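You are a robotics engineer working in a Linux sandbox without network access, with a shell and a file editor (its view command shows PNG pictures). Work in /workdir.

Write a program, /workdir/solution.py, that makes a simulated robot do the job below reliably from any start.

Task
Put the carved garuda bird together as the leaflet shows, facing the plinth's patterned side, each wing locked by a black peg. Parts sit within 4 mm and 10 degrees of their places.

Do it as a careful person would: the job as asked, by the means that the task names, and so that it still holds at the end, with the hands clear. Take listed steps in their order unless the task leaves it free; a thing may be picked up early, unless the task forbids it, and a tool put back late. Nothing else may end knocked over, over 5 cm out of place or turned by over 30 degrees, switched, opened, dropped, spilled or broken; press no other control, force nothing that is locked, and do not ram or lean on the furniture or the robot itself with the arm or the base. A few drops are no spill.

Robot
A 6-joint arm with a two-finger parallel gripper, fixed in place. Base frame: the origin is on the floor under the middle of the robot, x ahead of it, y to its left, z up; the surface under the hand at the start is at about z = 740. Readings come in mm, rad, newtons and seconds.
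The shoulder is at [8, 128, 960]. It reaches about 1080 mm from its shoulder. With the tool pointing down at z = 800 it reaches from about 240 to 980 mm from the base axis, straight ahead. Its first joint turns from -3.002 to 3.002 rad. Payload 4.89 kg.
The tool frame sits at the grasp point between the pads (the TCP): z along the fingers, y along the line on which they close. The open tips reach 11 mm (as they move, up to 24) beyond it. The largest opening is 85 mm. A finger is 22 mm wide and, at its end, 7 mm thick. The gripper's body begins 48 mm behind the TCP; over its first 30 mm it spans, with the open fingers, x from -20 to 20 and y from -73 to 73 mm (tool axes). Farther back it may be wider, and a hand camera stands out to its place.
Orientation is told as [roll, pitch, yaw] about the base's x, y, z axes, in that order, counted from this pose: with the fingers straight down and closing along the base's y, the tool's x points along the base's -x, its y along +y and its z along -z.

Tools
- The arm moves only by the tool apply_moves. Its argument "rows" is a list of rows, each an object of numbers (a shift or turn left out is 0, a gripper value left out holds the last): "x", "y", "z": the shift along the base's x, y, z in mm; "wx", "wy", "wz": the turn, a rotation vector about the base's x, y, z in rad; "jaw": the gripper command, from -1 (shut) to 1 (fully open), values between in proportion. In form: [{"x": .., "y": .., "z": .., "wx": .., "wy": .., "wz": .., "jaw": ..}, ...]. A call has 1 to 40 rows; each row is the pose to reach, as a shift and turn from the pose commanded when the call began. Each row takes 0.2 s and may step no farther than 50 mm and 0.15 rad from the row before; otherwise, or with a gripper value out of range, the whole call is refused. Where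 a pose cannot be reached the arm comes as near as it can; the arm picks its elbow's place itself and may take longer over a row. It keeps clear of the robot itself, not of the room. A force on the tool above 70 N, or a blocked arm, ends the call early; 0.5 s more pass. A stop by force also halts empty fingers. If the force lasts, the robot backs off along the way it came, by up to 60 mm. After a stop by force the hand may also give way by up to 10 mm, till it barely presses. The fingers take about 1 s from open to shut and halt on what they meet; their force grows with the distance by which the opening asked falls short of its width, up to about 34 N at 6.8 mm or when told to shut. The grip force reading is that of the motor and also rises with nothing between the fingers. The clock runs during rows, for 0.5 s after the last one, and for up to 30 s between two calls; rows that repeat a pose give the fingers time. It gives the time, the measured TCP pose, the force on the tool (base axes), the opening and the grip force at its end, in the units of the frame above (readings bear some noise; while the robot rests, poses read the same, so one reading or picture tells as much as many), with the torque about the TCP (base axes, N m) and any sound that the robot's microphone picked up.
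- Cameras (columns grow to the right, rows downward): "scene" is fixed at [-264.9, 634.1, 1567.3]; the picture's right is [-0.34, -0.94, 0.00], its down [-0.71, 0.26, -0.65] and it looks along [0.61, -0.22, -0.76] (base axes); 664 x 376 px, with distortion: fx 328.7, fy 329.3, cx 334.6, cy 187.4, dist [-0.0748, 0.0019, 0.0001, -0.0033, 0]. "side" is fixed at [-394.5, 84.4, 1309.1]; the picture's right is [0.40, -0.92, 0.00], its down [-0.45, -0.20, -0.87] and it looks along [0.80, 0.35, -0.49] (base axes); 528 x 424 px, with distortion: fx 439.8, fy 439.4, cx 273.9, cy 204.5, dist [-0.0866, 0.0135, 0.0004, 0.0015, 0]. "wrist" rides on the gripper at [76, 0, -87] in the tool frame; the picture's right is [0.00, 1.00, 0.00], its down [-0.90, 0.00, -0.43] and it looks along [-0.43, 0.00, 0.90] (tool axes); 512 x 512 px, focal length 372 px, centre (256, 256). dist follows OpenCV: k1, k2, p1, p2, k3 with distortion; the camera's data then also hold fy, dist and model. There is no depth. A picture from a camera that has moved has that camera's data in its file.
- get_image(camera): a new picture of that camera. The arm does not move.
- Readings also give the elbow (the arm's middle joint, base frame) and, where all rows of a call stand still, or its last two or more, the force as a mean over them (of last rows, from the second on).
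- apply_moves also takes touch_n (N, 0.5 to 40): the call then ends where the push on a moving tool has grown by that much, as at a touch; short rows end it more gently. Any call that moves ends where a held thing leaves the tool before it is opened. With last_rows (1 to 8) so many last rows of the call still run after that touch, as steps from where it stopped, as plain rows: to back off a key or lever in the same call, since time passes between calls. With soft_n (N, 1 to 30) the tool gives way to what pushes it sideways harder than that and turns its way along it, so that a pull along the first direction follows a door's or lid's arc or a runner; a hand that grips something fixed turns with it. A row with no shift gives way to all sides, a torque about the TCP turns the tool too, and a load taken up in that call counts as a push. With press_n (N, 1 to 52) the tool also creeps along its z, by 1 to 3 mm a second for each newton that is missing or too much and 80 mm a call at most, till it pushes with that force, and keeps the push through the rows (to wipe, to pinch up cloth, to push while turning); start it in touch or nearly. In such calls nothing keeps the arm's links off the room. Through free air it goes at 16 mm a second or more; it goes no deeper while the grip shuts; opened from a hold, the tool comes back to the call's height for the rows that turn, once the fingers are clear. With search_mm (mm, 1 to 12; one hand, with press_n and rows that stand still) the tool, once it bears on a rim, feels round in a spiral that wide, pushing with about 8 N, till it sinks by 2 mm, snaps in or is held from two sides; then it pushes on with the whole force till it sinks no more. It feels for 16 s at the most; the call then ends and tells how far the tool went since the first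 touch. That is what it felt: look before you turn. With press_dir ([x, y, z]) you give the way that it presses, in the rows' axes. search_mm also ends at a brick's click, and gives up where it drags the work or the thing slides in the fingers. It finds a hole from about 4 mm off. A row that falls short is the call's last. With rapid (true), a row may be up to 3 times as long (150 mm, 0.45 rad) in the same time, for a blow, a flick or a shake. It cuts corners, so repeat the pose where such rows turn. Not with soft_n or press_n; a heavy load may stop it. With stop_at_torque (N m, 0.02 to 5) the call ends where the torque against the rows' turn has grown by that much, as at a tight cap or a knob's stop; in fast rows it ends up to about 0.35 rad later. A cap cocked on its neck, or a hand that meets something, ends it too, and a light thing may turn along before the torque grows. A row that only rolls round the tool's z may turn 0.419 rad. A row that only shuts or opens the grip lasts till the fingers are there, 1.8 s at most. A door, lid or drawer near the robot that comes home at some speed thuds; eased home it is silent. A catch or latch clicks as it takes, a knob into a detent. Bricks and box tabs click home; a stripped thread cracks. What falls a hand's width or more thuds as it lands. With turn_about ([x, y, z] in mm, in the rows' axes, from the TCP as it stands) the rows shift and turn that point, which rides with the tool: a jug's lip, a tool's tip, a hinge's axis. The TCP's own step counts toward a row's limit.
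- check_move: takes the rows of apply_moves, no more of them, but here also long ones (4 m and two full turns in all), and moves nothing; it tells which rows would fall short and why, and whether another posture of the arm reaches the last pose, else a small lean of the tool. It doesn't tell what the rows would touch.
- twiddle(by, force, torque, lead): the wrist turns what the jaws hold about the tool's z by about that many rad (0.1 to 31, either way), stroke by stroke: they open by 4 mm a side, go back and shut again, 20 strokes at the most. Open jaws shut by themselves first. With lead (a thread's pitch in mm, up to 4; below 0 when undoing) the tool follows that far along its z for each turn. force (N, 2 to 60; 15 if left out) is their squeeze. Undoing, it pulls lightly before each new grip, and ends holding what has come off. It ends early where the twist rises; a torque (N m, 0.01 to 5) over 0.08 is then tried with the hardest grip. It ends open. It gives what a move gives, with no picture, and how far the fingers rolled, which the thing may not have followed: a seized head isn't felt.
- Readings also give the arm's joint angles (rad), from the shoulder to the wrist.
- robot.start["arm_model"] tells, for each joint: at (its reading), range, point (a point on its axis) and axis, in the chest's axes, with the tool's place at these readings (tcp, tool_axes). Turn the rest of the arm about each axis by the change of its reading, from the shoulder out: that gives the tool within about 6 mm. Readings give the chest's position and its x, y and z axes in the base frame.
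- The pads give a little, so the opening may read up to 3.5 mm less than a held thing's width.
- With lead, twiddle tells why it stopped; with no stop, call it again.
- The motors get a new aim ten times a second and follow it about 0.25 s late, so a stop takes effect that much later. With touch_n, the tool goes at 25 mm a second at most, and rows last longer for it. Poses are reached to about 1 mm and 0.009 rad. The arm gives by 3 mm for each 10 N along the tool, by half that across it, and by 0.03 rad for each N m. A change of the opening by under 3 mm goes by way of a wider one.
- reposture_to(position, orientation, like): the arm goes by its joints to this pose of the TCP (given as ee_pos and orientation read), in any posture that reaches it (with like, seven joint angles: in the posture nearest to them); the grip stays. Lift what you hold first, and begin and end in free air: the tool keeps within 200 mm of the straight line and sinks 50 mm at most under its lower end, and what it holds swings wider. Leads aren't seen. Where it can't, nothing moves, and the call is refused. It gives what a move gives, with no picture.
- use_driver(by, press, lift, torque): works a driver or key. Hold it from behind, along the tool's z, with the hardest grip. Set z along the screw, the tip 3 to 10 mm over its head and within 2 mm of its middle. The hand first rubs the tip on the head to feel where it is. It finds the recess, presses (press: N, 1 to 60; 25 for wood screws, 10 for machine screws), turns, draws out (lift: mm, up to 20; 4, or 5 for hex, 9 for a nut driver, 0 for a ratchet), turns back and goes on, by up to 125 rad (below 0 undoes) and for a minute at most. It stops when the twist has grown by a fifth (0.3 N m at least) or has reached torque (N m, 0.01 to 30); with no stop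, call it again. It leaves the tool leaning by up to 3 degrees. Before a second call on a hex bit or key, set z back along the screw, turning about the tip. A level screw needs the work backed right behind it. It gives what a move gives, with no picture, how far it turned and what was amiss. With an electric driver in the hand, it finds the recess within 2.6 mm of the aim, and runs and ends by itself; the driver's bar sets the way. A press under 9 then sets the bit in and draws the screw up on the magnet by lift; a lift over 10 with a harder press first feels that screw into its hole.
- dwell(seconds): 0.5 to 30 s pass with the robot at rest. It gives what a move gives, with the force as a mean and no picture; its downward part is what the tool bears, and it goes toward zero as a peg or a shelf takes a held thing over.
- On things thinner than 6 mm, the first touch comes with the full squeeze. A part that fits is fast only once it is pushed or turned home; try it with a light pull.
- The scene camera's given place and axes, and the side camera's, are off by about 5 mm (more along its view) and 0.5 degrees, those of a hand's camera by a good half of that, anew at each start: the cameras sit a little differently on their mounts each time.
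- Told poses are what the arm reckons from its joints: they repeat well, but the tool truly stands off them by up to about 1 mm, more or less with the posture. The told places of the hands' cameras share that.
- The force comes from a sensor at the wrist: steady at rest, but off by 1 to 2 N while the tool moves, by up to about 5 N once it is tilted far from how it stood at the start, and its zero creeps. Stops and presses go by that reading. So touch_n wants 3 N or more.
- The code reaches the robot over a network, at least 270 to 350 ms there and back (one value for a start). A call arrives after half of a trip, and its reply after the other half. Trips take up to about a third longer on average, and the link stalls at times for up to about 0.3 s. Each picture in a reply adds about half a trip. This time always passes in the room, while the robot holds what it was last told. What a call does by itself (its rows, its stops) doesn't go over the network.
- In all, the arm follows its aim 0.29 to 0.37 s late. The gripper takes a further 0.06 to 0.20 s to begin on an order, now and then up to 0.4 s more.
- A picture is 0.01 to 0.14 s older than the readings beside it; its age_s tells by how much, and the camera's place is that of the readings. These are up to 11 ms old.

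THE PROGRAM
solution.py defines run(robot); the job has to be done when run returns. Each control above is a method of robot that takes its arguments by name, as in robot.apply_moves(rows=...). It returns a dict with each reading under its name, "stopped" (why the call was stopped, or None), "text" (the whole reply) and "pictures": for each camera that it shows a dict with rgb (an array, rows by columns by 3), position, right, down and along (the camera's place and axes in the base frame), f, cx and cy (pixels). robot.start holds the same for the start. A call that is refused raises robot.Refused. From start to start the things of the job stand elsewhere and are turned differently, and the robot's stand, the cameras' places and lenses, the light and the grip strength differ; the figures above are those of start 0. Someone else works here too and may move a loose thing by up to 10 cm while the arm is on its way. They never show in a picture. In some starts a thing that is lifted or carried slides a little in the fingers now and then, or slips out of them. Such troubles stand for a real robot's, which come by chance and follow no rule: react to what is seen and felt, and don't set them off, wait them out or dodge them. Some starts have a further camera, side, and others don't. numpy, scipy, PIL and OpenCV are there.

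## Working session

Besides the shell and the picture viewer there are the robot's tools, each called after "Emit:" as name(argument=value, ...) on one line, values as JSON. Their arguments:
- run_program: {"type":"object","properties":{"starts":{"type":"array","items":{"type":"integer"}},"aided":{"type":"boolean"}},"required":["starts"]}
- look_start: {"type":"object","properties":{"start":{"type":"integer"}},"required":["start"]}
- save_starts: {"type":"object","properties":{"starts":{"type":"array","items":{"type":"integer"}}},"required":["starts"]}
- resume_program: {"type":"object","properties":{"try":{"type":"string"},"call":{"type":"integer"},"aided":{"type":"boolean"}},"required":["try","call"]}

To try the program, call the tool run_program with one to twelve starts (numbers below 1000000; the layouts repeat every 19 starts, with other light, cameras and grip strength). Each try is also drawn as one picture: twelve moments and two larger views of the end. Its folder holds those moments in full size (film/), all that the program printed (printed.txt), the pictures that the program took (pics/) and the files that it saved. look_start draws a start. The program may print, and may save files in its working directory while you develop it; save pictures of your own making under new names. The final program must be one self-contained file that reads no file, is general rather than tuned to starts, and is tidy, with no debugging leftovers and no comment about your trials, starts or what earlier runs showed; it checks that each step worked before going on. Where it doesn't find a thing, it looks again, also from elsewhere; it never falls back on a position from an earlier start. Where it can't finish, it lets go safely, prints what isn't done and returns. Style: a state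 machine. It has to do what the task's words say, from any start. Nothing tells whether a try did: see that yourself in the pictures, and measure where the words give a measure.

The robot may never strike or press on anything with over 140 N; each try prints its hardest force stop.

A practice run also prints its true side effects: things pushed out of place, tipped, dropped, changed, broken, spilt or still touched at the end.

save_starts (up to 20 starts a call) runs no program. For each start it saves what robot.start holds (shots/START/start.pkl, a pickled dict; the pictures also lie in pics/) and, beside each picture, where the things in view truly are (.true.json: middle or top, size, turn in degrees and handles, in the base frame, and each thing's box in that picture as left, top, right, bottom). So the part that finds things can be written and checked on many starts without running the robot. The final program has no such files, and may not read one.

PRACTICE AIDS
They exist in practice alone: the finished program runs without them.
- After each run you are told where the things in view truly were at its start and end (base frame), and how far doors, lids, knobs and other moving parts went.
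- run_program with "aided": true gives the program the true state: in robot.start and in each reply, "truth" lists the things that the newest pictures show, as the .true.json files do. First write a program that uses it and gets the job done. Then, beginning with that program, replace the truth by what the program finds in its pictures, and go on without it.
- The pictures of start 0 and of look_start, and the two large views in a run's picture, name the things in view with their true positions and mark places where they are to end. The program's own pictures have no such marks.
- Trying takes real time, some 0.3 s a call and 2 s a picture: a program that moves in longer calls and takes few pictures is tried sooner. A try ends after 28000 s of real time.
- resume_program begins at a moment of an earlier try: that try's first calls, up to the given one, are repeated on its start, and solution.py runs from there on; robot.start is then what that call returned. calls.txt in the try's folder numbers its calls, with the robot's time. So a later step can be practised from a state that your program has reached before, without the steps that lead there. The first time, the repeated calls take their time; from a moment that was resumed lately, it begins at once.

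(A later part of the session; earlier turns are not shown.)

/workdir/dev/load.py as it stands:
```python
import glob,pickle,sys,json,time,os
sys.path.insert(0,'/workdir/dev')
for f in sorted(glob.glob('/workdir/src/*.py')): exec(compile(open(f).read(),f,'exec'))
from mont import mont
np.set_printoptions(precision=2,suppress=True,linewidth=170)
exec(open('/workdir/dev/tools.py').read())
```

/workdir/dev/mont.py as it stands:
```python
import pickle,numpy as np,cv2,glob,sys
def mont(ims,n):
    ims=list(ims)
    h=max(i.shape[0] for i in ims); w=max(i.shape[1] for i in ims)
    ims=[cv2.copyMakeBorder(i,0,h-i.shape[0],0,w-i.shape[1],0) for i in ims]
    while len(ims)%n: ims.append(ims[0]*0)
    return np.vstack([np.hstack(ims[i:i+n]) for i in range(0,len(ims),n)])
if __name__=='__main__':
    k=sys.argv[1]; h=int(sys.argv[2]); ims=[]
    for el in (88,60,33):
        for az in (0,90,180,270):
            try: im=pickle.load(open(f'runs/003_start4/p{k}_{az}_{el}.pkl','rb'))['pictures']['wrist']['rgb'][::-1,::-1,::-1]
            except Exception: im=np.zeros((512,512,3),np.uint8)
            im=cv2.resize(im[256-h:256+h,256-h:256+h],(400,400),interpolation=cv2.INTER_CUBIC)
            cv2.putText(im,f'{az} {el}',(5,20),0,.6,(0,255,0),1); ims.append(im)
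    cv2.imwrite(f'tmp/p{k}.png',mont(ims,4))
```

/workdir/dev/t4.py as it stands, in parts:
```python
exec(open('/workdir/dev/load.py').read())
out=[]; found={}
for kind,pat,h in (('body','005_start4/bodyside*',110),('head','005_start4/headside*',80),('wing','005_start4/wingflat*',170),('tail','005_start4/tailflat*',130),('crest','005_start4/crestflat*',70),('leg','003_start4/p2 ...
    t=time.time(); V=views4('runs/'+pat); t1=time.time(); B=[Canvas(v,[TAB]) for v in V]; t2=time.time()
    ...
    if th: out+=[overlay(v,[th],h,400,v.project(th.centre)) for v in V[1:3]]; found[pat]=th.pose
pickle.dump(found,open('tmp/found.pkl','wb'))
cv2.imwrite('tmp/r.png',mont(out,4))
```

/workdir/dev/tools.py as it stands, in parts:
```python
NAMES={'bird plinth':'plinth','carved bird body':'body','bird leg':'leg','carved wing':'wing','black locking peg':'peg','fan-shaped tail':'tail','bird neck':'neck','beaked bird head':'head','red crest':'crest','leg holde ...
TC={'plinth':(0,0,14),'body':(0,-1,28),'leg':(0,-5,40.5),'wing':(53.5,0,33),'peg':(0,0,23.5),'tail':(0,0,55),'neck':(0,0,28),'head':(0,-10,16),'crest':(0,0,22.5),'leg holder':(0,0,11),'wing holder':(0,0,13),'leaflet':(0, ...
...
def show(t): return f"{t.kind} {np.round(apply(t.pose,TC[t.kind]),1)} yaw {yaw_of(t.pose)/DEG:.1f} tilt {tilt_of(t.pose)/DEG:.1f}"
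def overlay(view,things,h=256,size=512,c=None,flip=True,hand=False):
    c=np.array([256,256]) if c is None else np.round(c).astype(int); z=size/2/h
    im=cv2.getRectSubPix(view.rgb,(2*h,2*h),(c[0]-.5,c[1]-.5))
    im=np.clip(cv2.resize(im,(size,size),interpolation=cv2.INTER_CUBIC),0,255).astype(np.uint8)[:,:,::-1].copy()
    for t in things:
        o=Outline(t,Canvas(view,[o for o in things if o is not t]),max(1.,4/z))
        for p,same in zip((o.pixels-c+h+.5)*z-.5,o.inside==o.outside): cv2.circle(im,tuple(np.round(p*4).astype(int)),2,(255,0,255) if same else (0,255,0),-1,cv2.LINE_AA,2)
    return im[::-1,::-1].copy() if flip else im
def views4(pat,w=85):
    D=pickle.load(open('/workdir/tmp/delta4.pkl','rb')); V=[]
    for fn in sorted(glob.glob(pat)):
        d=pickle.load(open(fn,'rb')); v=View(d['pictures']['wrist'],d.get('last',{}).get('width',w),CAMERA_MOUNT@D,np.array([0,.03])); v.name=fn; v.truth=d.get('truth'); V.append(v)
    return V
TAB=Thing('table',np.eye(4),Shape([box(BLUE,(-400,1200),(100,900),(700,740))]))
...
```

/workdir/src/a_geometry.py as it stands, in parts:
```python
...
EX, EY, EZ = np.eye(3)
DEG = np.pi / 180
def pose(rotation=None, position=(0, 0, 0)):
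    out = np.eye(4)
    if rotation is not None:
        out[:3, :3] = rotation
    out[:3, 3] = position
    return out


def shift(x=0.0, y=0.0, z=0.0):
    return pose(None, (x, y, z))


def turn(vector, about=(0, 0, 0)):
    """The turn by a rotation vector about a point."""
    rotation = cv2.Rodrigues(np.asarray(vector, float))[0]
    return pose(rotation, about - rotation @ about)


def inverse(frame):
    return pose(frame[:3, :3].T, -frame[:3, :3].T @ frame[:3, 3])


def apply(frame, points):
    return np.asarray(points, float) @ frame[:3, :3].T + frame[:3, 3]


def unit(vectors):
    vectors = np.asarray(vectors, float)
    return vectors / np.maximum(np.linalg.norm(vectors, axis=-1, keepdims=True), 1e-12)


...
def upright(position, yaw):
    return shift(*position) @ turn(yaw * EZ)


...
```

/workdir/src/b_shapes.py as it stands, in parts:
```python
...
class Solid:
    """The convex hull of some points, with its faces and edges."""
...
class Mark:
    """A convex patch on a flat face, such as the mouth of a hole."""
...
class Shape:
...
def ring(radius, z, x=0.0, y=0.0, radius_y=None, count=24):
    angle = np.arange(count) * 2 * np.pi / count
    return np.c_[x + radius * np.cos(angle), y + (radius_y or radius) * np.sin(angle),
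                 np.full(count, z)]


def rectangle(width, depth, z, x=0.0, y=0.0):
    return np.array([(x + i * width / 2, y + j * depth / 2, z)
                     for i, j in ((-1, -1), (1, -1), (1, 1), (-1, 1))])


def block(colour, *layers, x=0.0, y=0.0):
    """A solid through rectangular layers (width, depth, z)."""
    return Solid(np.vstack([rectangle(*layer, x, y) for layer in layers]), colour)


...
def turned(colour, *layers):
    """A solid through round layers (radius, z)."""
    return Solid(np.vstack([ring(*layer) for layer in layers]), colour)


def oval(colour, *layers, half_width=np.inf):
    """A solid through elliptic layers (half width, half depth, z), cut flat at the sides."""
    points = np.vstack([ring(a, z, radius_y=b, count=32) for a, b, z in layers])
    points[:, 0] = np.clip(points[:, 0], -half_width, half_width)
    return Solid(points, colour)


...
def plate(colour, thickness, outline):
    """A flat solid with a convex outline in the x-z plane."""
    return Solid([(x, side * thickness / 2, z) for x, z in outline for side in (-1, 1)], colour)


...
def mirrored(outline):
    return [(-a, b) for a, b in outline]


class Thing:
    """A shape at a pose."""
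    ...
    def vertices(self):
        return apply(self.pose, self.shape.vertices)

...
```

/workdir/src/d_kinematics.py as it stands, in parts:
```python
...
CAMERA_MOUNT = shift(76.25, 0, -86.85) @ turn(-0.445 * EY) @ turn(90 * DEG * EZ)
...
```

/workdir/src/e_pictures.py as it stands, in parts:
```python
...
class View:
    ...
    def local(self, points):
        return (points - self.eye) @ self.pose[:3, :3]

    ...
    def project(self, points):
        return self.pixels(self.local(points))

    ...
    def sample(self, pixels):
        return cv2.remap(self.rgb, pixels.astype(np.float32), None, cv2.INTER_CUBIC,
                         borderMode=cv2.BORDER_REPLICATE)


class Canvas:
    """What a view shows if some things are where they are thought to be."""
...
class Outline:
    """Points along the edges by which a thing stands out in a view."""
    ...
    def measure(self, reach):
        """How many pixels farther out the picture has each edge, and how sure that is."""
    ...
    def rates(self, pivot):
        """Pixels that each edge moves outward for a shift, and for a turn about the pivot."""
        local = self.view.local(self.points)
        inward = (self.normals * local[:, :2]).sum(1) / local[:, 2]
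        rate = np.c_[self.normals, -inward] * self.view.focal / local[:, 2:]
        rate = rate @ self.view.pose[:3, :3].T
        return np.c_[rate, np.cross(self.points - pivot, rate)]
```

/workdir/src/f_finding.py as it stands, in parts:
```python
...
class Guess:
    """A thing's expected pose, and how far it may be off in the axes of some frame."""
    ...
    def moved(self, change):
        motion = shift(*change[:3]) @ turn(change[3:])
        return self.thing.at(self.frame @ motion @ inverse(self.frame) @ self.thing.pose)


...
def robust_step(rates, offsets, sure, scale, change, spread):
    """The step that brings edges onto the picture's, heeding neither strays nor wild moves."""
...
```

View /workdir/tmp/r.png

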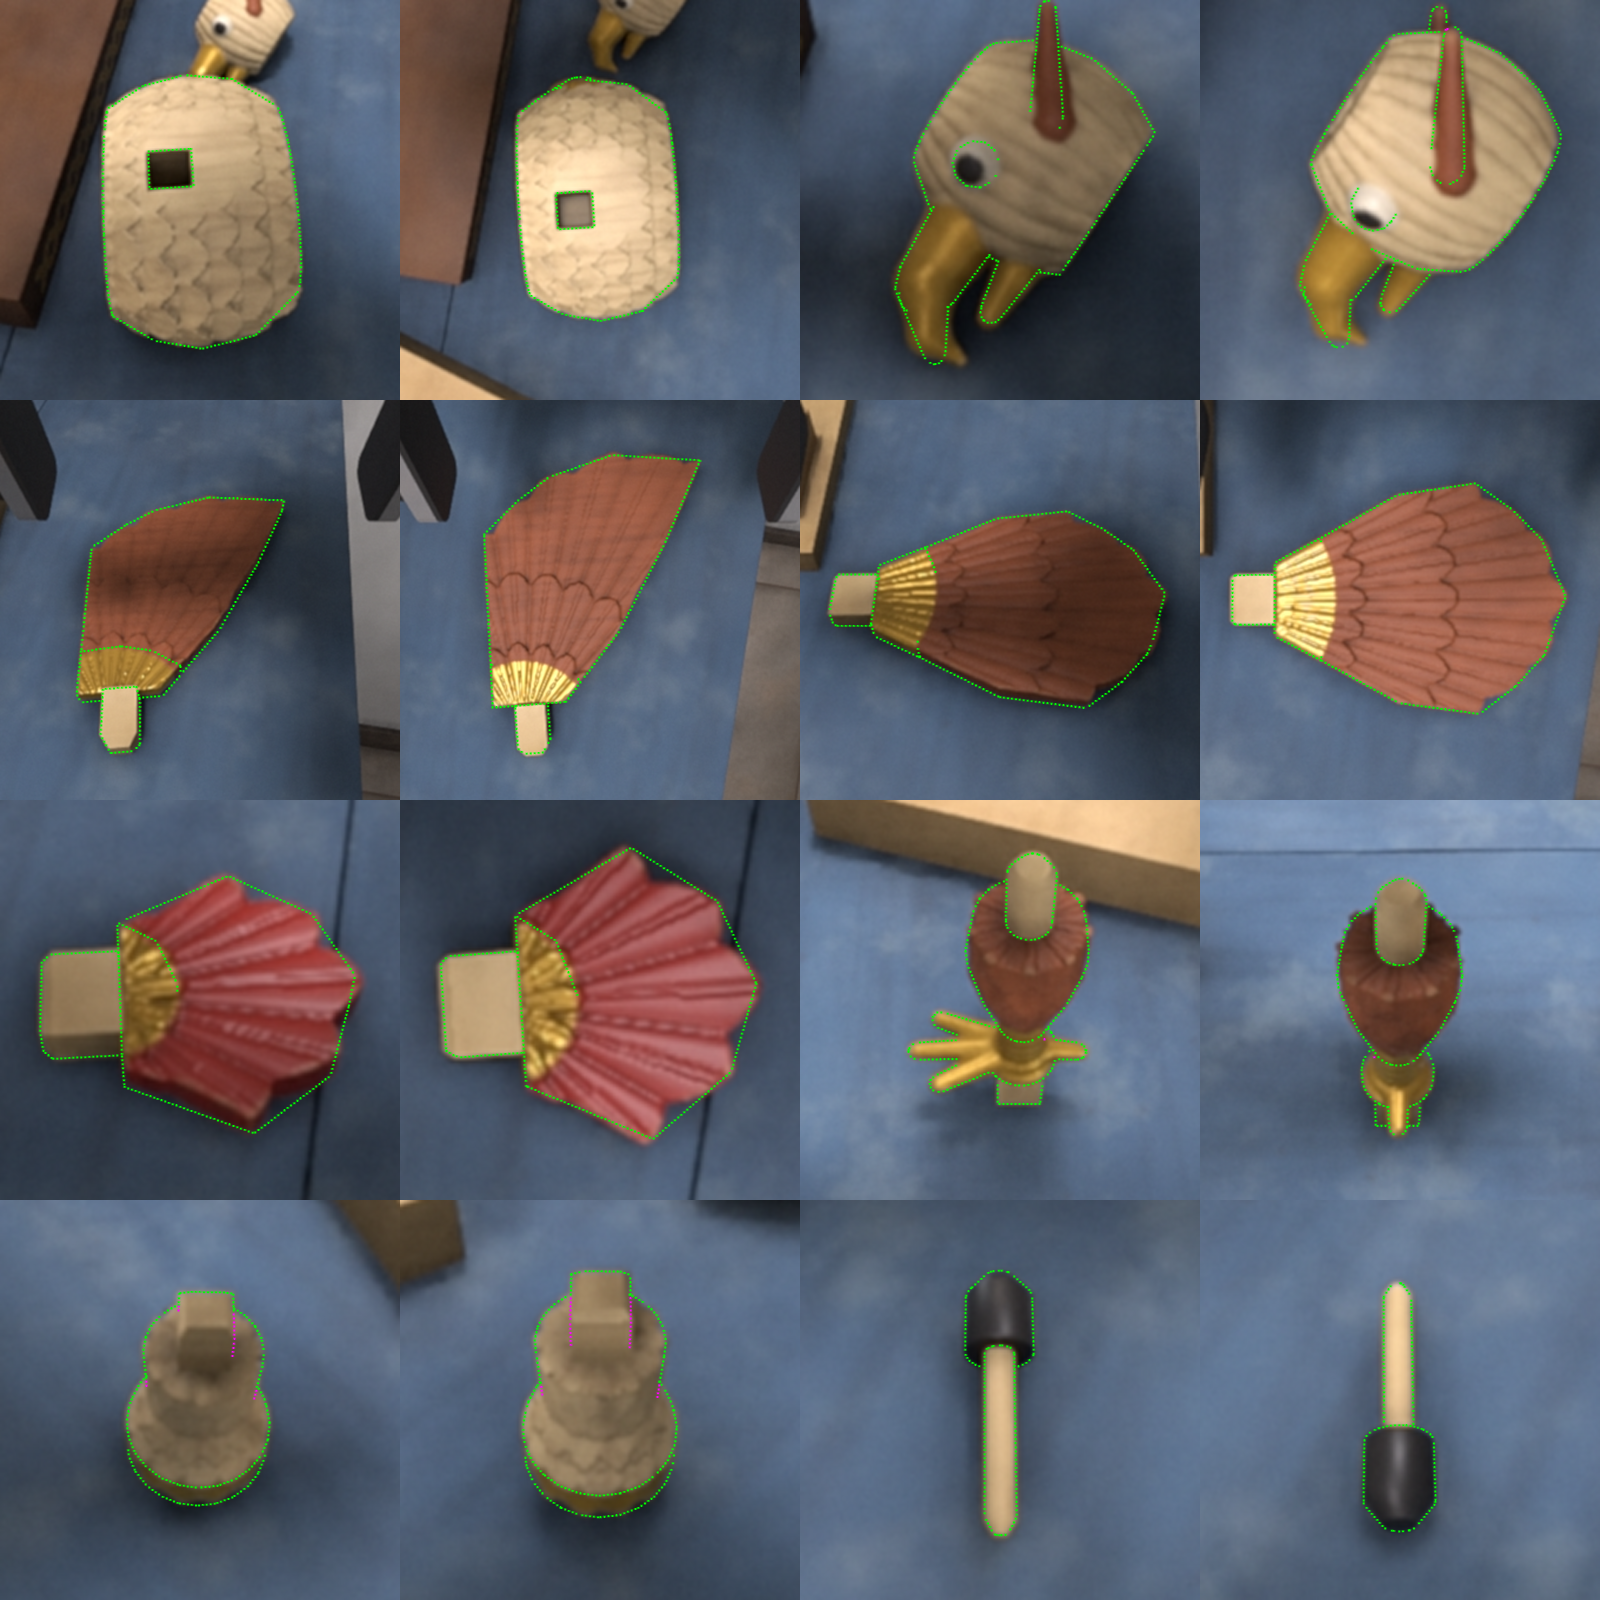

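```bash
cd /workdir && cat >> dev/tools.py <<'EOF'
import inspect
def pfit(fn,sets,prior=1.5,reaches=(5,3,3,2,2,2),others=(),verbose=True):
    """sets: [(views,pose)]"""
    sig=inspect.signature(fn).parameters; names=list(sig); p0=np.array([float(sig[n].default) for n in names]); n=len(p0)
    nv=sum(len(s[0]) for s in sets); x=np.zeros(n+6*len(sets)+2*nv)
    spread=np.r_[np.full(n,prior),np.tile([9,9,9,.2,.2,.2],len(sets)),np.full(2*nv,.3)]
    BB=[[Canvas(v,[TAB,*(s[2] if len(s)>2 else others)]) for v in s[0]] for s in sets]
    for reach in reaches:
        S=fn(*(p0+x[:n])); E=np.vstack([p.ends for p in S.pieces]); EC=np.concatenate([[p.colour]*len(p.ends) for p in S.pieces]); dE=[]
        for k in range(n):
            S2=fn(*(p0+x[:n]+.02*np.eye(n)[k]))
            def near(p,q):
                d=q.vertices[np.linalg.norm(p.ends[:,:,None]-q.vertices,axis=3).argmin(2)]-p.ends
                return d*(np.linalg.norm(d,axis=2,keepdims=True)<.1)/.02
            dE.append(np.vstack([near(p,q) for p,q in zip(S.pieces,S2.pieces)]))
        dE=np.array(dE).reshape(n,len(E),2,3); R,O,W=[],[],[]; j=0; ths=[]
        for i,(s,B) in enumerate(zip(sets,BB)):
            g=Guess(Thing(fn.__name__,s[1],S),frame=shift(*s[1][:3,3])); c=x[n+6*i:][:6]; th=g.moved(c); ths.append(th)
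            for b in B:
                o=Outline(th,b,2.); off,sure=o.measure(reach); r=o.rates(apply(g.frame,c[:3])); P=apply(inverse(th.pose),o.points)
                d=E[:,1]-E[:,0]; a=np.clip(((P[:,None]-E[:,0])*d).sum(2)/(d*d).sum(1),0,1); e=(np.linalg.norm(E[:,0]+a[...,None]*d-P[:,None],axis=2)+(EC!=o.inside[:,None])).argmin(1); a=a[np.arange(len(e)),e][:,None]
                J=np.zeros((len(P),len(x))); J[:,:n]=np.einsum('knd,nd->nk',dE[:,e,0]*(1-a)+dE[:,e,1]*a,r[:,:3]@th.pose[:3,:3]); J[:,n+6*i:n+6*i+6]=r; q=n+6*len(sets)+2*j; J[:,q:q+2]=o.normals; j+=1
                R.append(J);O.append(off-o.normals@x[q:q+2]);W.append(sure)
        O=np.concatenate(O);W=np.concatenate(W); x+=robust_step(np.vstack(R),O,W*4,reach/3,x,spread)
    if verbose: print(fn.__name__,'res',np.median(abs(O[W>.5])).round(2),','.join(f'{k}={v:.2f}' for k,v in zip(names,p0+x[:n])),[show(t) for t in ths if t.kind in TC])
    return ths
EOF
cat > dev/t5.py <<'EOF'
exec(open('/workdir/dev/load.py').read())
F=pickle.load(open('tmp/found.pkl','rb'))
def ds(k): return (views4('runs/'+k.replace('*60*','*')),F[k])
def leg(t=10,c=8.4,th=17,fr=7.85,fz=20,sr=5,sz=32,r0=5.2,r1=8.9,r2=11.2,r3=9.85,z3=66,dr=4,dz=78,dc=2,t0=20.3,tz=18.3,ty=23,sx=8,sy=18,by=12.6,ta=2.5,tb=1.9):
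    toes=[rod(GOLD,(0,0,t0),ta,(x,y,tz),tb) for x,y in ((0,-ty),(sx,-sy),(-sx,-sy),(0,by))]
    return Shape([block(WOOD,(c,c,0),(t,t,1.2),(t,t,th)),turned(GOLD,(fr,th),(fr,fz)),turned(GOLD,(sr,fz),(sr,sz)),turned(RUSSET,(r0,sz),(r1,45),(r2,57),(r3,z3)),turned(WOOD,(dr,z3),(dr,dz),(dc,81)),*toes])
def body(a0=23.5,b0=32.2,a5=27.5,b5=40,a1=29.6,b1=44.,a2=30.6,b2=46.8,a3=29.,b3=43.5,a4=24.3,b4=35.6,mz=36.,my=4.,mw=12.6,lx=15.,ly=-3.,lr=4.3,px=18,py=4,pr=2.87,ny=-20,nw=10.6,ty=26,tw=16.6,td=7.6,fz=32.3,fr=12,fy=47.5,fy2=43):
    trunk=oval(WOOD,(a0,b0,0),(a5,b5,7),(a1,b1,16),(a2,b2,30),(a3,b3,44),(a4,b4,56),half_width=28)
    flower=np.vstack([ring(fr,-38,y=fz),ring(fr,-fy2,y=fz),ring(4,-fy,y=fz)])
    holes=[Mark(rectangle(nw,nw,56,0,ny)),Mark(rectangle(tw,td,56,0,ty))]
    for side in SIDES: holes+=[Mark(ring(pr,56,px*side,py,count=16)),Mark(rectangle(mw,mw,28*side,my,mz)[:,[2,0,1]],side*EX),Mark(ring(lr,0,lx*side,ly,count=16),-EZ)]
    return Shape([trunk,Solid(flower[:,[0,2,1]],GOLD)],holes)
def neck(t=10,c=8.4,th=12,r0=12.5,z0=19.5,r1=11.9,r2=8.8,r3=9.3,z3=43.5,u=8,uz=53.4,uc=5):
    return Shape([block(WOOD,(c,c,0),(t,t,1.2),(t,t,th)),turned(GOLD,(r0,th),(r0,z0)),turned(WOOD,(r0-.1,z0),(r1,22),(r2,30)),turned(WOOD,(r2,30),(r3,z3)),block(WOOD,(u,u,z3),(u,u,uz),(uc,uc,56))])
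def head(a0=11.1,b0=15.1,a1=14.8,b1=18.7,a2=15.75,b2=20,a3=14.5,b3=18.2,a4=10.1,b4=13,k0z=18,k0=6.5,k1y=29,k1z=17.5,k1=5.5,k2y=36,k2z=12,k2=3,k3y=38,k3z=6,k3=1,l0z=7,l0=4,l1y=27,l1z=6,l1=2,fx=14,fy=1.9,fz=15.7,fr=2.8,ex=12.7,ey=18.7,ez=26.4,er=1.4,wx=12,wy=10.5,wz=21,wr=3.8,sy=0,sw=6.6,sl=14.6,u=8.6,uy=0):
    S=[oval(WOOD,(a0,b0,0),(a1,b1,7),(a2,b2,16),(a3,b3,25),(a4,b4,32)),rod(GOLD,(0,-17,k0z),k0,(0,-k1y,k1z),k1),rod(GOLD,(0,-k1y,k1z),k1-.2,(0,-k2y,k2z),k2),rod(GOLD,(0,-k2y,k2z),k2-.2,(0,-k3y,k3z),k3),rod(GOLD,(0,-15,l0z),l0,(0,-l1y,l1z),l1)]
    for s in SIDES: S+=[rod(RUSSET,(fx*s,fy,fz),fr,(ex*s,ey,ez),er),rod(WHITE,((wx-1)*s,.5-wy,wz),wr,(wx*s,-wy,wz),wr)]
    return Shape(S,[Mark(rectangle(sw,sl,32,0,sy)),Mark(rectangle(u,u,0,0,uy),-EZ)])
def peg(t=1.2,tz=2.6,r=2.5,hz=32,hr=5.85,cz=43,cr=2.8):
    return Shape([turned(WOOD,(t,0),(r,tz),(r,hz)),turned(BLACK,(hr,hz),(hr,cz),(cr,47))])
def wing(c=8,x0=-10,x1=-7,x2=10,hr=2.85,zb=-15,zt=16,r0=28,r1=29,r2=26,r3z=23.5,b0x=84,b0z=-14,b1=98,b2=107,b3=114.5,b4x=109,b4z=82,b5=63.5,b6=41):
    tenon=np.vstack([rectangle(c,c,x0),rectangle(12,12,x1),rectangle(12,12,x2)])
    root=[(r0,zb+.1),(r1,0),(r2,12),(18.5,r3z)]; blade=[(b0x,b0z),(b1,2),(b2,16),(b3,44),(b4x,b4z),(74,b5),(38,b6)]
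    return Shape([Solid(tenon[:,[2,0,1]],WOOD),plate(GOLD,7.2,[(x2,zb),(x2,zt),*root]),plate(RUSSET,7,root+blade)],[Mark(ring(hr,6*s,count=16),s*EZ) for s in SIDES])
def tail(c=14.4,t=16,th=14,r0=12,r1=20,r1z=29,r2=33,b1=34,b2=37.8,b3=29,b4=101.5,b5=109):
    root=[(r0,th),(r1,r1z),(10,r2)]; blade=[(r1,r1z),(b1,54),(b2,80),(b3,92),(19,b4),(0,b5)]
    return Shape([block(WOOD,(c,c-9,0),(t,7,1.2),(t,7,th)),plate(GOLD,7.2,root+mirrored(root)),plate(RUSSET,7,blade+mirrored(blade))])
def crest(c=12.4,t=14,th=11,r0=11,r1=16.5,r2=19,a0=12.5,a1=21,a1z=28,n1=14.5,n1z=31.5,a2=12.5,a2z=40,n2=5.5,n2z=40.5,a3=45):
    root=[(r0,th),(8,r1),(0,r2)]; F=[[(0,th),(a0,th),(a1,a1z),(n1,n1z)],[(0,th),(n1,n1z),(a2,a2z),(n2,n2z)]]
    return Shape([block(WOOD,(c,c-8,0),(t,6,1.2),(t,6,th)),plate(GOLD,7.2,root+mirrored(root)),*[plate(RED,7,f) for f in F+[mirrored(f) for f in F]+[[(0,th),(n2,n2z),(-n2,n2z),(0,a3)]]]])
def up(k,c,y,o): return (views4(f'runs/003_start4/p{k}_*'),upright(c,y*DEG)@shift(*o))
WH=Thing('wing holder',upright((677.5,452.5,740),DEG)); VW=views4('runs/005_start4/wh_*')
wa=fit(Guess(Thing('wing',WH.pose@shift(5.5,-45,20))),[Canvas(v,[TAB,WH]) for v in VW]); ta=fit(Guess(Thing('tail',WH.pose@shift(-90,-50,12))),[Canvas(v,[TAB,WH]) for v in VW])
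wb=fit(Guess(Thing('wing',WH.pose@shift(13,50,20)@turn(EZ*np.pi))),[Canvas(v,[TAB,WH]) for v in VW])
N=ds('003_start4/p9_*60*'); N=([v for v in N[0] if '_0_88' not in v.name and '_90_88' not in v.name],N[1])
out=[]
for fn,sets,h in ((leg,[ds('003_start4/p2_*60*')],100),(body,[ds('005_start4/bodyside*'),up(1,(287,373,740),66,(0,1,0))],110),(neck,[N],70),(head,[ds('005_start4/headside*'),up(10,(396,324,740),63,(0,10,0))],80),(peg,[ds('003_start4/p7_*60*')],70),
    (wing,[ds('005_start4/wingflat*'),(VW,wa.pose,[WH,ta,wb]),(VW,wb.pose,[WH,ta,wa]),(views4('runs/003_start4/p3_*'),wb.pose,[WH,ta,wa])],170),(tail,[ds('005_start4/tailflat*'),(VW,ta.pose,[WH,wa,wb])],130),(crest,[ds('005_start4/crestflat*')],70)):
    th=pfit(fn,sets)[0]; out+=[overlay(v,[th],h,400,v.project(th.centre)) for v in sets[0][0][0:3:2]]
cv2.imwrite('tmp/r.png',mont(out,4))
EOF
python3 dev/t5.py
```

```text
leg res 0.27 t=10.00,c=7.94,th=17.68,fr=7.89,fz=17.88,sr=4.88,sz=37.58,r0=5.95,r1=8.97,r2=11.24,r3=9.95,z3=66.53,dr=4.06,dz=78.77,dc=2.67,t0=20.57,tz=18.66,ty=22.90,sx=8.02,sy=17.94,by=12.88,ta=3.68,tb=1.88 ['leg [-17.6 601.4 781.1] yaw 170.1 tilt 0.1']
body res 0.32 a0=23.25,b0=35.68,a5=27.30,b5=40.51,a1=30.19,b1=44.35,a2=31.33,b2=46.72,a3=29.30,b3=43.19,a4=24.06,b4=35.97,mz=36.49,my=4.10,mw=12.73,lx=14.93,ly=-2.00,lr=4.07,px=18.06,py=3.97,pr=2.86,ny=-20.09,nw=10.61,ty=26.00,tw=16.58,td=7.62,fz=32.21,fr=10.57,fy=47.31,fy2=44.84 ['body [310.4 419.9 768.1] yaw 93.8 tilt 90.2', 'body [287.  373.  768.4] yaw 66.1 tilt 0.1']
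neck res 0.28 t=10.35,c=7.87,th=13.74,r0=12.39,z0=20.14,r1=12.32,r2=8.92,r3=9.31,z3=44.40,u=8.11,uz=54.22,uc=6.36 ['neck [177.1 359.5 768.5] yaw -52.7 tilt 0.1']
head res 0.28 a0=11.14,b0=14.92,a1=14.74,b1=18.98,a2=15.85,b2=20.26,a3=14.31,b3=18.34,a4=10.13,b4=13.30,k0z=18.15,k0=7.40,k1y=29.17,k1z=18.28,k1=5.90,k2y=36.09,k2z=13.29,k2=3.87,k3y=36.66,k3z=6.60,k3=1.12,l0z=6.96,l0=4.91,l1y=27.96,l1z=6.25,l1=2.03,fx=13.28,fy=1.93,fz=14.06,fr=4.02,ex=12.59,ey=19.10,ez=26.11,er=1.44,wx=11.12,wy=9.08,wz=21.27,wr=4.77,sy=0.10,sw=6.44,sl=14.64,u=6.61,uy=1.04 ['head [391.4 405.9 752.6] yaw -139.4 tilt 76.8', 'head [395.8 324.5 756. ] yaw 63.6 tilt 0.2']
peg res 0.16 t=1.25,tz=2.20,r=2.55,hz=32.07,hr=5.86,cz=42.92,cr=2.72 ['peg [-18.2 439.3 746.6] yaw 121.6 tilt 89.9']
wing res 0.5 c=6.89,x0=-10.42,x1=-6.47,x2=10.70,hr=2.57,zb=-15.49,zt=13.31,r0=27.50,r1=28.90,r2=24.39,r3z=21.43,b0x=83.68,b0z=-14.35,b1=97.12,b2=106.55,b3=114.83,b4x=108.66,b4z=82.26,b5=62.51,b6=38.31 ['wing [732.2 279.1 746.2] yaw 4.1 tilt 89.7', 'wing [739.3 409.8 792.1] yaw 1.7 tilt 0.9', 'wing [635.7 501.8 791.2] yaw -179.2 tilt 1.4', 'wing [635.5 501.7 792.2] yaw -178.4 tilt 1.1']
tail res 0.45 c=13.95,t=16.23,th=14.36,r0=10.14,r1=19.47,r1z=29.34,r2=33.06,b1=33.72,b2=37.25,b3=27.90,b4=102.48,b5=109.00 ['tail [540.  311.4 744.4] yaw 0.9 tilt 90.5', 'tail [588.7 400.5 807.1] yaw 2.4 tilt 1.0']
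crest res 0.37 c=11.76,t=14.45,th=11.39,r0=11.25,r1=16.65,r2=19.53,a0=10.90,a1=20.70,a1z=27.97,n1=15.87,n1z=30.69,a2=12.31,a2z=40.06,n2=7.04,n2z=39.87,a3=45.29 ['crest [103.3 677.2 743.8] yaw 4.3 tilt 89.9']
```

View /workdir/tmp/r.png

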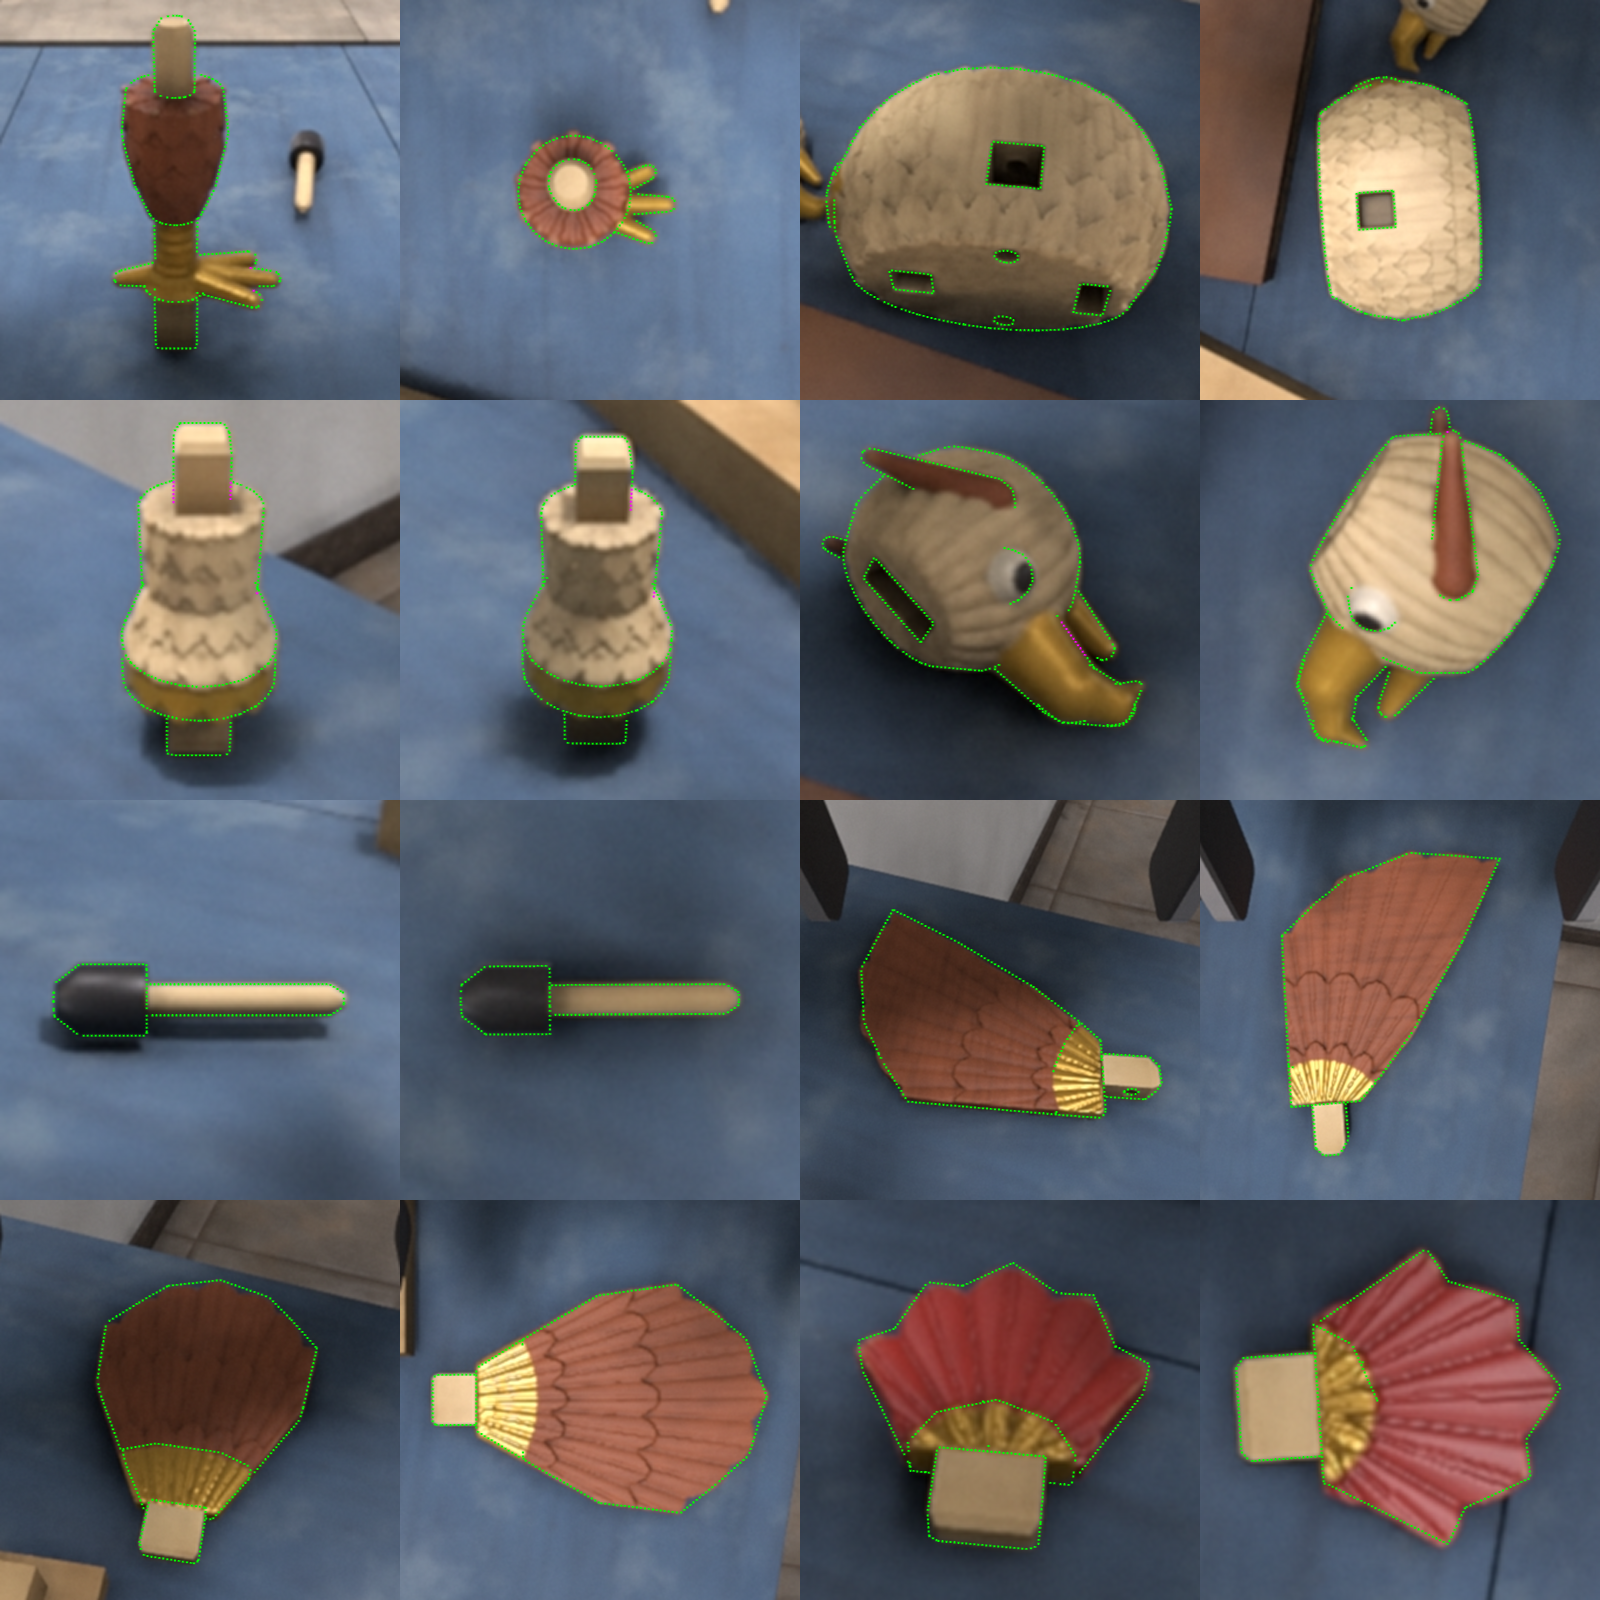

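```bash
cd /workdir && cat > dev/t6.py <<'EOF'
exec(open('/workdir/dev/t5.py').read().split("out=[]")[0])
def leg(th=17,fr=7.85,fz=19,cz=22,sr=4.9,sz=37.5,r0=5.95,r1=8.9,r2=11.2,r3=9.85,z3=66.5,dz=78.8,dc=2.67,t0=20.6,tz=18.7,ty=23,sx=8,sy=18,by=13,ta=3.6,tb=1.9):
    toes=[rod(GOLD,(0,0,t0),ta,(x,y,tz),tb) for x,y in ((0,-ty),(sx,-sy),(-sx,-sy),(0,by))]
    return Shape([block(WOOD,(8,8,0),(10,10,1.2),(10,10,th)),turned(GOLD,(fr,th),(fr,fz),(sr,cz)),turned(GOLD,(sr,cz),(sr,sz)),turned(RUSSET,(r0,sz),(r1,45),(r2,57),(r3,z3)),turned(WOOD,(4,z3),(4,dz),(dc,81)),*toes])
def wing(c=7,x1=-6.5,x2=10.5,hx=0,hr=2.7,zb=-15.5,zt=13.3,r0=27.5,r1=29,r2=24.4,r3z=21.4,b0x=84,b0z=-14.3,b1=97,b2=106.5,b3=114.8,b4x=108.7,b4z=82,b5=62.5,b6=38.3,tg=7,tb=7,ty=12,tz=12):
    tenon=np.vstack([rectangle(c,c,-10),rectangle(ty,tz,x1),rectangle(ty,tz,x2)])
    root=[(r0,zb+.1),(r1,0),(r2,12),(18.5,r3z)]; blade=[(b0x,b0z),(b1,2),(b2,16),(b3,44),(b4x,b4z),(74,b5),(38,b6)]
    return Shape([Solid(tenon[:,[2,0,1]],WOOD),plate(GOLD,tb+.2,[(x2,zb),(x2,zt),*root]),plate(RUSSET,tb,root+blade)],[Mark(ring(hr,tz/2*s,hx,count=16),s*EZ) for s in SIDES])
def tail(th=14.3,r0=10.1,r1=19.5,r1z=29.3,r2=33,b1=33.7,b2=37.3,b3=28,b4=102.5,b5=109,tb=7,tt=7):
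    root=[(r0,th),(r1,r1z),(10,r2)]; blade=[(r1,r1z),(b1,54),(b2,80),(b3,92),(19,b4),(0,b5)]
    return Shape([block(WOOD,(14,tt-2,0),(16,tt,1.2),(16,tt,th)),plate(GOLD,tb+.2,root+mirrored(root)),plate(RUSSET,tb,blade+mirrored(blade))])
def crest(th=11,r0=11,r1=16.5,r2=19.5,a1=20.7,a1z=28,n1=15.8,n1z=30.7,a2=12.3,a2z=40,n2=7,n2z=40,a3=45,tb=7,tt=6):
    root=[(r0,th),(8,r1),(0,r2)]; F=[[(0,th),(r0,th),(a1,a1z),(n1,n1z)],[(0,th),(n1,n1z),(a2,a2z),(n2,n2z)]]
    return Shape([block(WOOD,(12,tt-2,0),(14,tt,1.2),(14,tt,th)),plate(GOLD,tb+.2,root+mirrored(root)),*[plate(RED,tb,f) for f in F+[mirrored(f) for f in F]+[[(0,th),(n2,n2z),(-n2,n2z),(0,a3)]]]])
def lh(x1=-75,x2=0,x3=75,y1=43,s1=11,s2=11,s3=11,x4=-80,x5=-25,y4=-42,r=3,x6=75,y6=-42):
    return Shape([block(WOOD,(220,145,0),(220,145,22))],[Mark(rectangle(s,s,22,x,y1)) for x,s in((x1,s1),(x2,s2),(x3,s3))]+[Mark(ring(r,22,x,y4,count=12)) for x in(x4,x5)]+[Mark(rectangle(15,7,22,x6,y6))])
def wh(h=12,bw=44,bd=34,bx=-90,by=-50,l=88,x1=55,y1=-45,x2=-36,y2=50,w=8):
    return Shape([block(WOOD,(250,150,0),(250,150,h)),block(WOOD,(bw,bd,h),(bw,bd,26),x=bx,y=by)],[Mark(rectangle(l,w,h,x1,y1)),Mark(rectangle(l,w,h,x2,y2))])
LH=Thing('leg holder',upright((136.5,525.5,740),-27*DEG)); VC=views4('runs/003_start4/p11_*'); cr=Thing('crest',LH.pose@shift(75,-42,11))
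pfit(leg,[ds('003_start4/p2_*60*')])
w=pfit(wing,[ds('005_start4/wingflat*'),(VW,wa.pose,[WH,ta,wb]),(VW,wb.pose,[WH,ta,wa]),(views4('runs/003_start4/p3_*'),wb.pose,[WH,ta,wa])])
pfit(tail,[ds('005_start4/tailflat*'),(VW,ta.pose,[WH,wa,wb]),(views4('runs/003_start4/p8_*'),ta.pose,[WH,wa,wb])])
pfit(crest,[ds('005_start4/crestflat*'),(VC,cr.pose,[LH])])
VL=views4('runs/005_start4/lh_*'); l=pfit(lh,[(VL,LH.pose,[cr])],prior=4,reaches=(9,7,5,3,2))[0]; h=pfit(wh,[(VW,WH.pose,[wa,wb,ta])],prior=6,reaches=(9,9,7,5,3,2))[0]
v=views4('runs/005_start4/wingflat_0_88.pkl')[0]
out=[overlay(VL[2],[l,cr],200,400),overlay(VW[1],[h,wa,wb,ta],220,400),overlay(VW[4],[h,wa,wb,ta],220,400),overlay(v,[w[0]],60,400,v.project(w[0].pose[:3,3]))]
for j in ('1','0.3','-0.5','-1'):
    v=views4(f'runs/004_start4/j{j}.pkl',42.5*(float(j)+1))[0]; c=Canvas(v,[]); im=(255*(v.rgb/255)**.6).astype(np.uint8)[:,:,::-1].copy()
    cv2.drawContours(im,cv2.findContours((c.colour==HAND).astype(np.uint8),1,1)[0],-1,(0,255,0)); out.append(cv2.resize(im[::-1,::-1],(400,400),interpolation=cv2.INTER_AREA))
VS=views4('runs/004_start4/s*.pkl')+views4('runs/003_start4/p[02]_*.pkl'); lf=Thing('leaflet',upright((365,714,740),-23*DEG))
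VS=sorted(VS,key=lambda v:-unit(v.local(lf.centre))[2])
out+=[overlay(v,[lf],256,400) for v in VS[0:8:2]]
cv2.imwrite('tmp/r.png',mont(out,4))
EOF
python3 dev/t6.py
```

```text
leg res 0.3 th=17.78,fr=7.90,fz=17.37,cz=23.46,sr=4.88,sz=37.56,r0=5.97,r1=8.98,r2=11.23,r3=9.98,z3=66.42,dz=78.94,dc=2.62,t0=20.58,tz=18.64,ty=22.93,sx=8.00,sy=17.94,by=12.84,ta=3.69,tb=1.87 ['leg [-17.6 601.4 781.2] yaw 170.1 tilt 0.1']
wing res 0.4 c=4.48,x1=-5.14,x2=12.23,hx=1.75,hr=2.59,zb=-15.73,zt=13.73,r0=29.18,r1=30.39,r2=26.40,r3z=20.31,b0x=84.97,b0z=-14.51,b1=99.10,b2=108.46,b3=116.85,b4x=110.33,b4z=82.65,b5=61.84,b6=37.75,tg=7.00,tb=6.21,ty=12.24,tz=12.39 ['wing [730.8 279.  745.9] yaw 4.2 tilt 89.9', 'wing [737.4 409.5 792.2] yaw 1.6 tilt 0.7', 'wing [637.2 501.8 791.8] yaw -178.8 tilt 0.9', 'wing [637.3 501.8 792.3] yaw -178.5 tilt 0.9']
tail res 0.36 th=14.16,r0=11.25,r1=19.82,r1z=29.02,r2=33.49,b1=33.99,b2=37.52,b3=28.33,b4=102.66,b5=109.13,tb=5.26,tt=7.28 ['tail [540.  311.4 744.6] yaw 0.9 tilt 90.3', 'tail [588.5 400.3 807. ] yaw 1.7 tilt 0.4', 'tail [588.5 400.4 807.1] yaw 1.5 tilt 0.2']
crest res 0.43 th=11.18,r0=11.17,r1=16.58,r2=19.44,a1=20.70,a1z=27.84,n1=15.85,n1z=30.71,a2=12.50,a2z=40.00,n2=6.66,n2z=39.78,a3=45.63,tb=6.16,tt=6.52 ['crest [103.3 677.  744. ] yaw 4.2 tilt 89.6', 'crest [184.5 453.6 773.1] yaw -27.4 tilt 0.5']
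lh res 0.1 x1=-74.95,x2=0.00,x3=75.11,y1=42.51,s1=11.23,s2=11.14,s3=11.18,x4=-80.01,x5=-24.95,y4=-42.49,r=2.93,x6=76.36,y6=-43.56 []
wh res 0.12 h=11.65,bw=44.08,bd=35.76,bx=-90.26,by=-50.21,l=90.57,x1=55.92,y1=-44.70,x2=-40.22,y2=50.16,w=8.42 []
```

View /workdir/tmp/r.png

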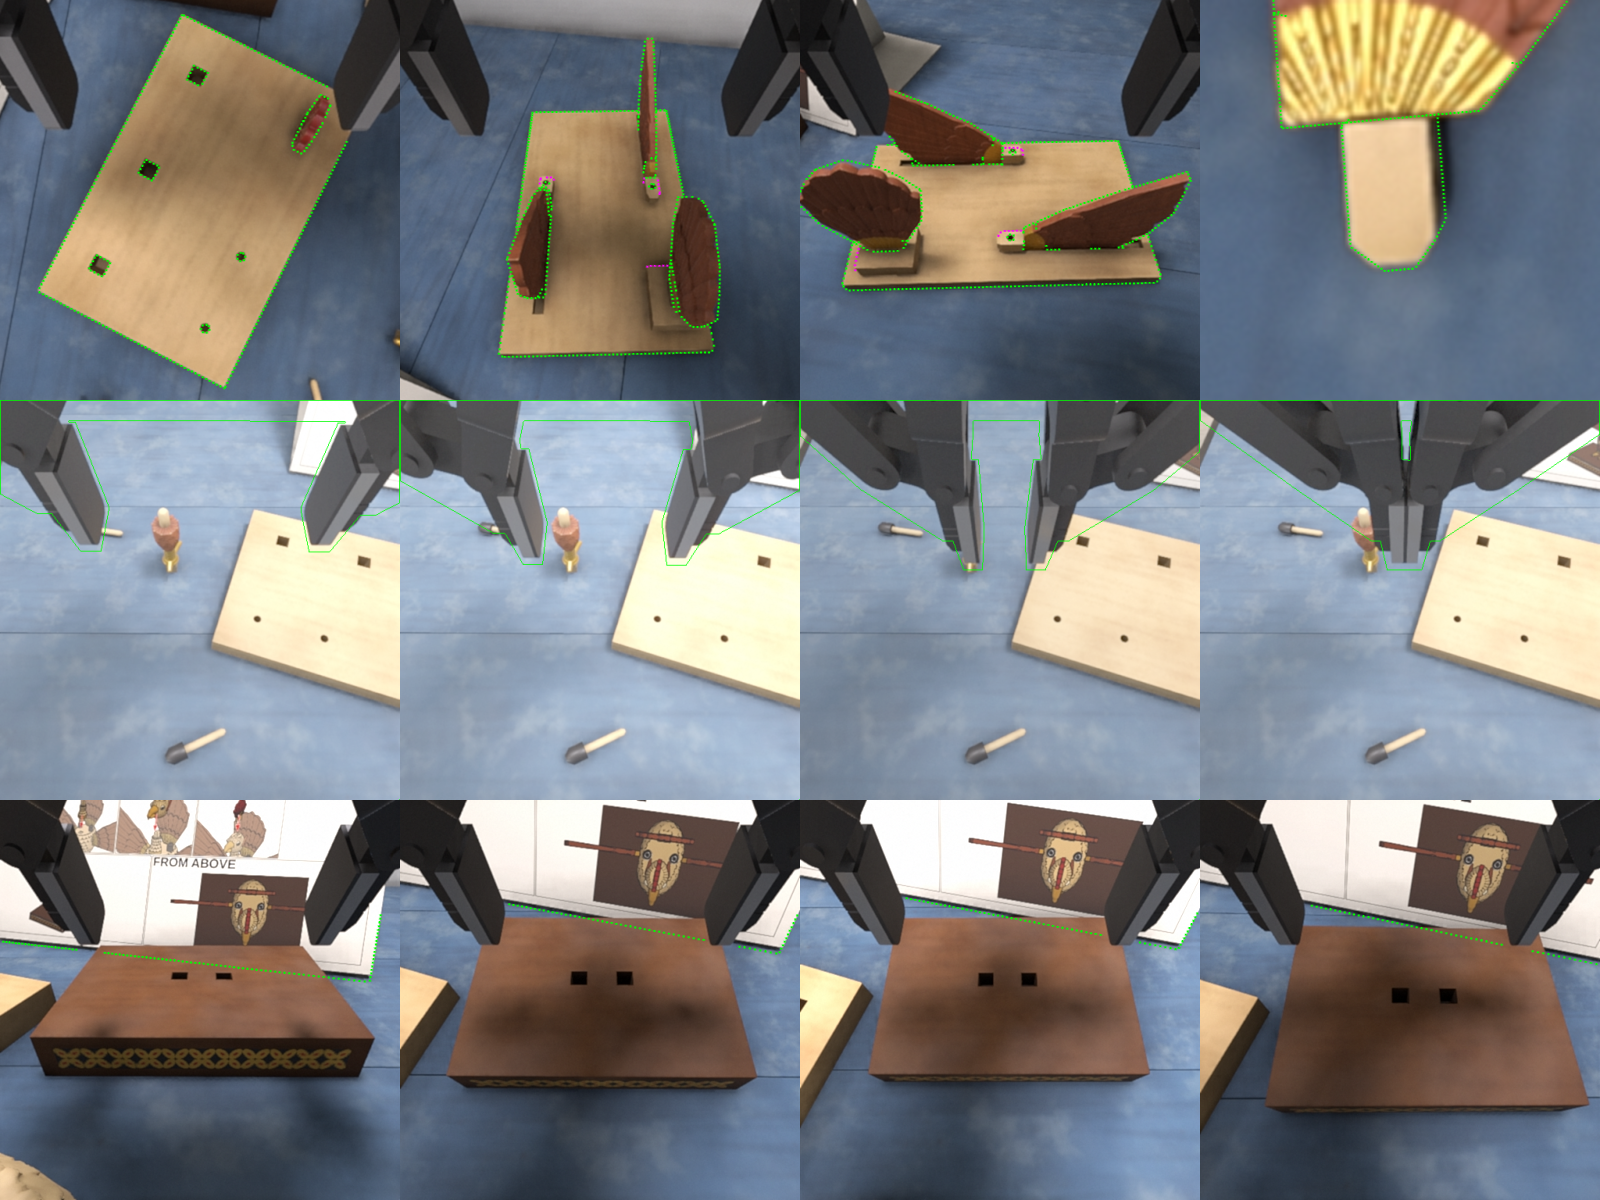

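```bash
cd /workdir && cat > dev/t7.py <<'EOF'
exec(open('/workdir/dev/load.py').read())
def rect(v,o,a,b,A,B,s=7,g=5):
    X,Z=np.meshgrid(np.arange(*A,1/s),np.arange(*B,1/s))
    im=v.sample(v.project(apply(v.tool,np.array(o)+X[...,None]*a+Z[...,None]*b)))
    im=(255*(np.clip(im,0,160)/160)**.7).astype(np.uint8)[:,:,::-1].copy()
    for x in range(-200,200,g):
        for z in range(-200,200,g):
            p=(int((x-A[0])*s),int((z-B[0])*s)); cv2.drawMarker(im,p,(0,255,0) if x and z else (255,0,255),0,3 if x%10 or z%10 else 6)
            if x%20==0 and z%20==0: cv2.putText(im,f'{x},{z}',p,0,.35,(0,255,255))
    return im
def J(j):
    v=views4(f'runs/004_start4/j{j}.pkl',42.5*(float(j)+1))[0]; print(pickle.load(open(v.name,'rb'))['last']['width']); return v
o1=[rect(J('1'),(0,s*42.6,0),EX,EZ,(-25,25),(-40,30)) for s in SIDES]+[rect(J('0.3'),(0,s*27.6,0),EX,EZ,(-25,25),(-40,30)) for s in SIDES]
o2=[rect(J(j),(11,0,0),EY,EZ,(-70,70),(-60,30),5) for j in ('-1','0')]
cv2.imwrite('tmp/r.png',mont([np.hstack(o1),np.hstack(o2)],1))
D=pickle.load(open('/workdir/tmp/delta4.pkl','rb')); print(CAMERA_MOUNT@D)
EOF
python3 dev/t7.py
```

```text
85.2
85.2
55.2
55.2
0.0
42.4
[[  0.    -0.9   -0.44  80.24]
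 [  1.     0.     0.     1.72]
 [  0.    -0.44   0.9  -85.96]
 [  0.     0.     0.     1.  ]]
```

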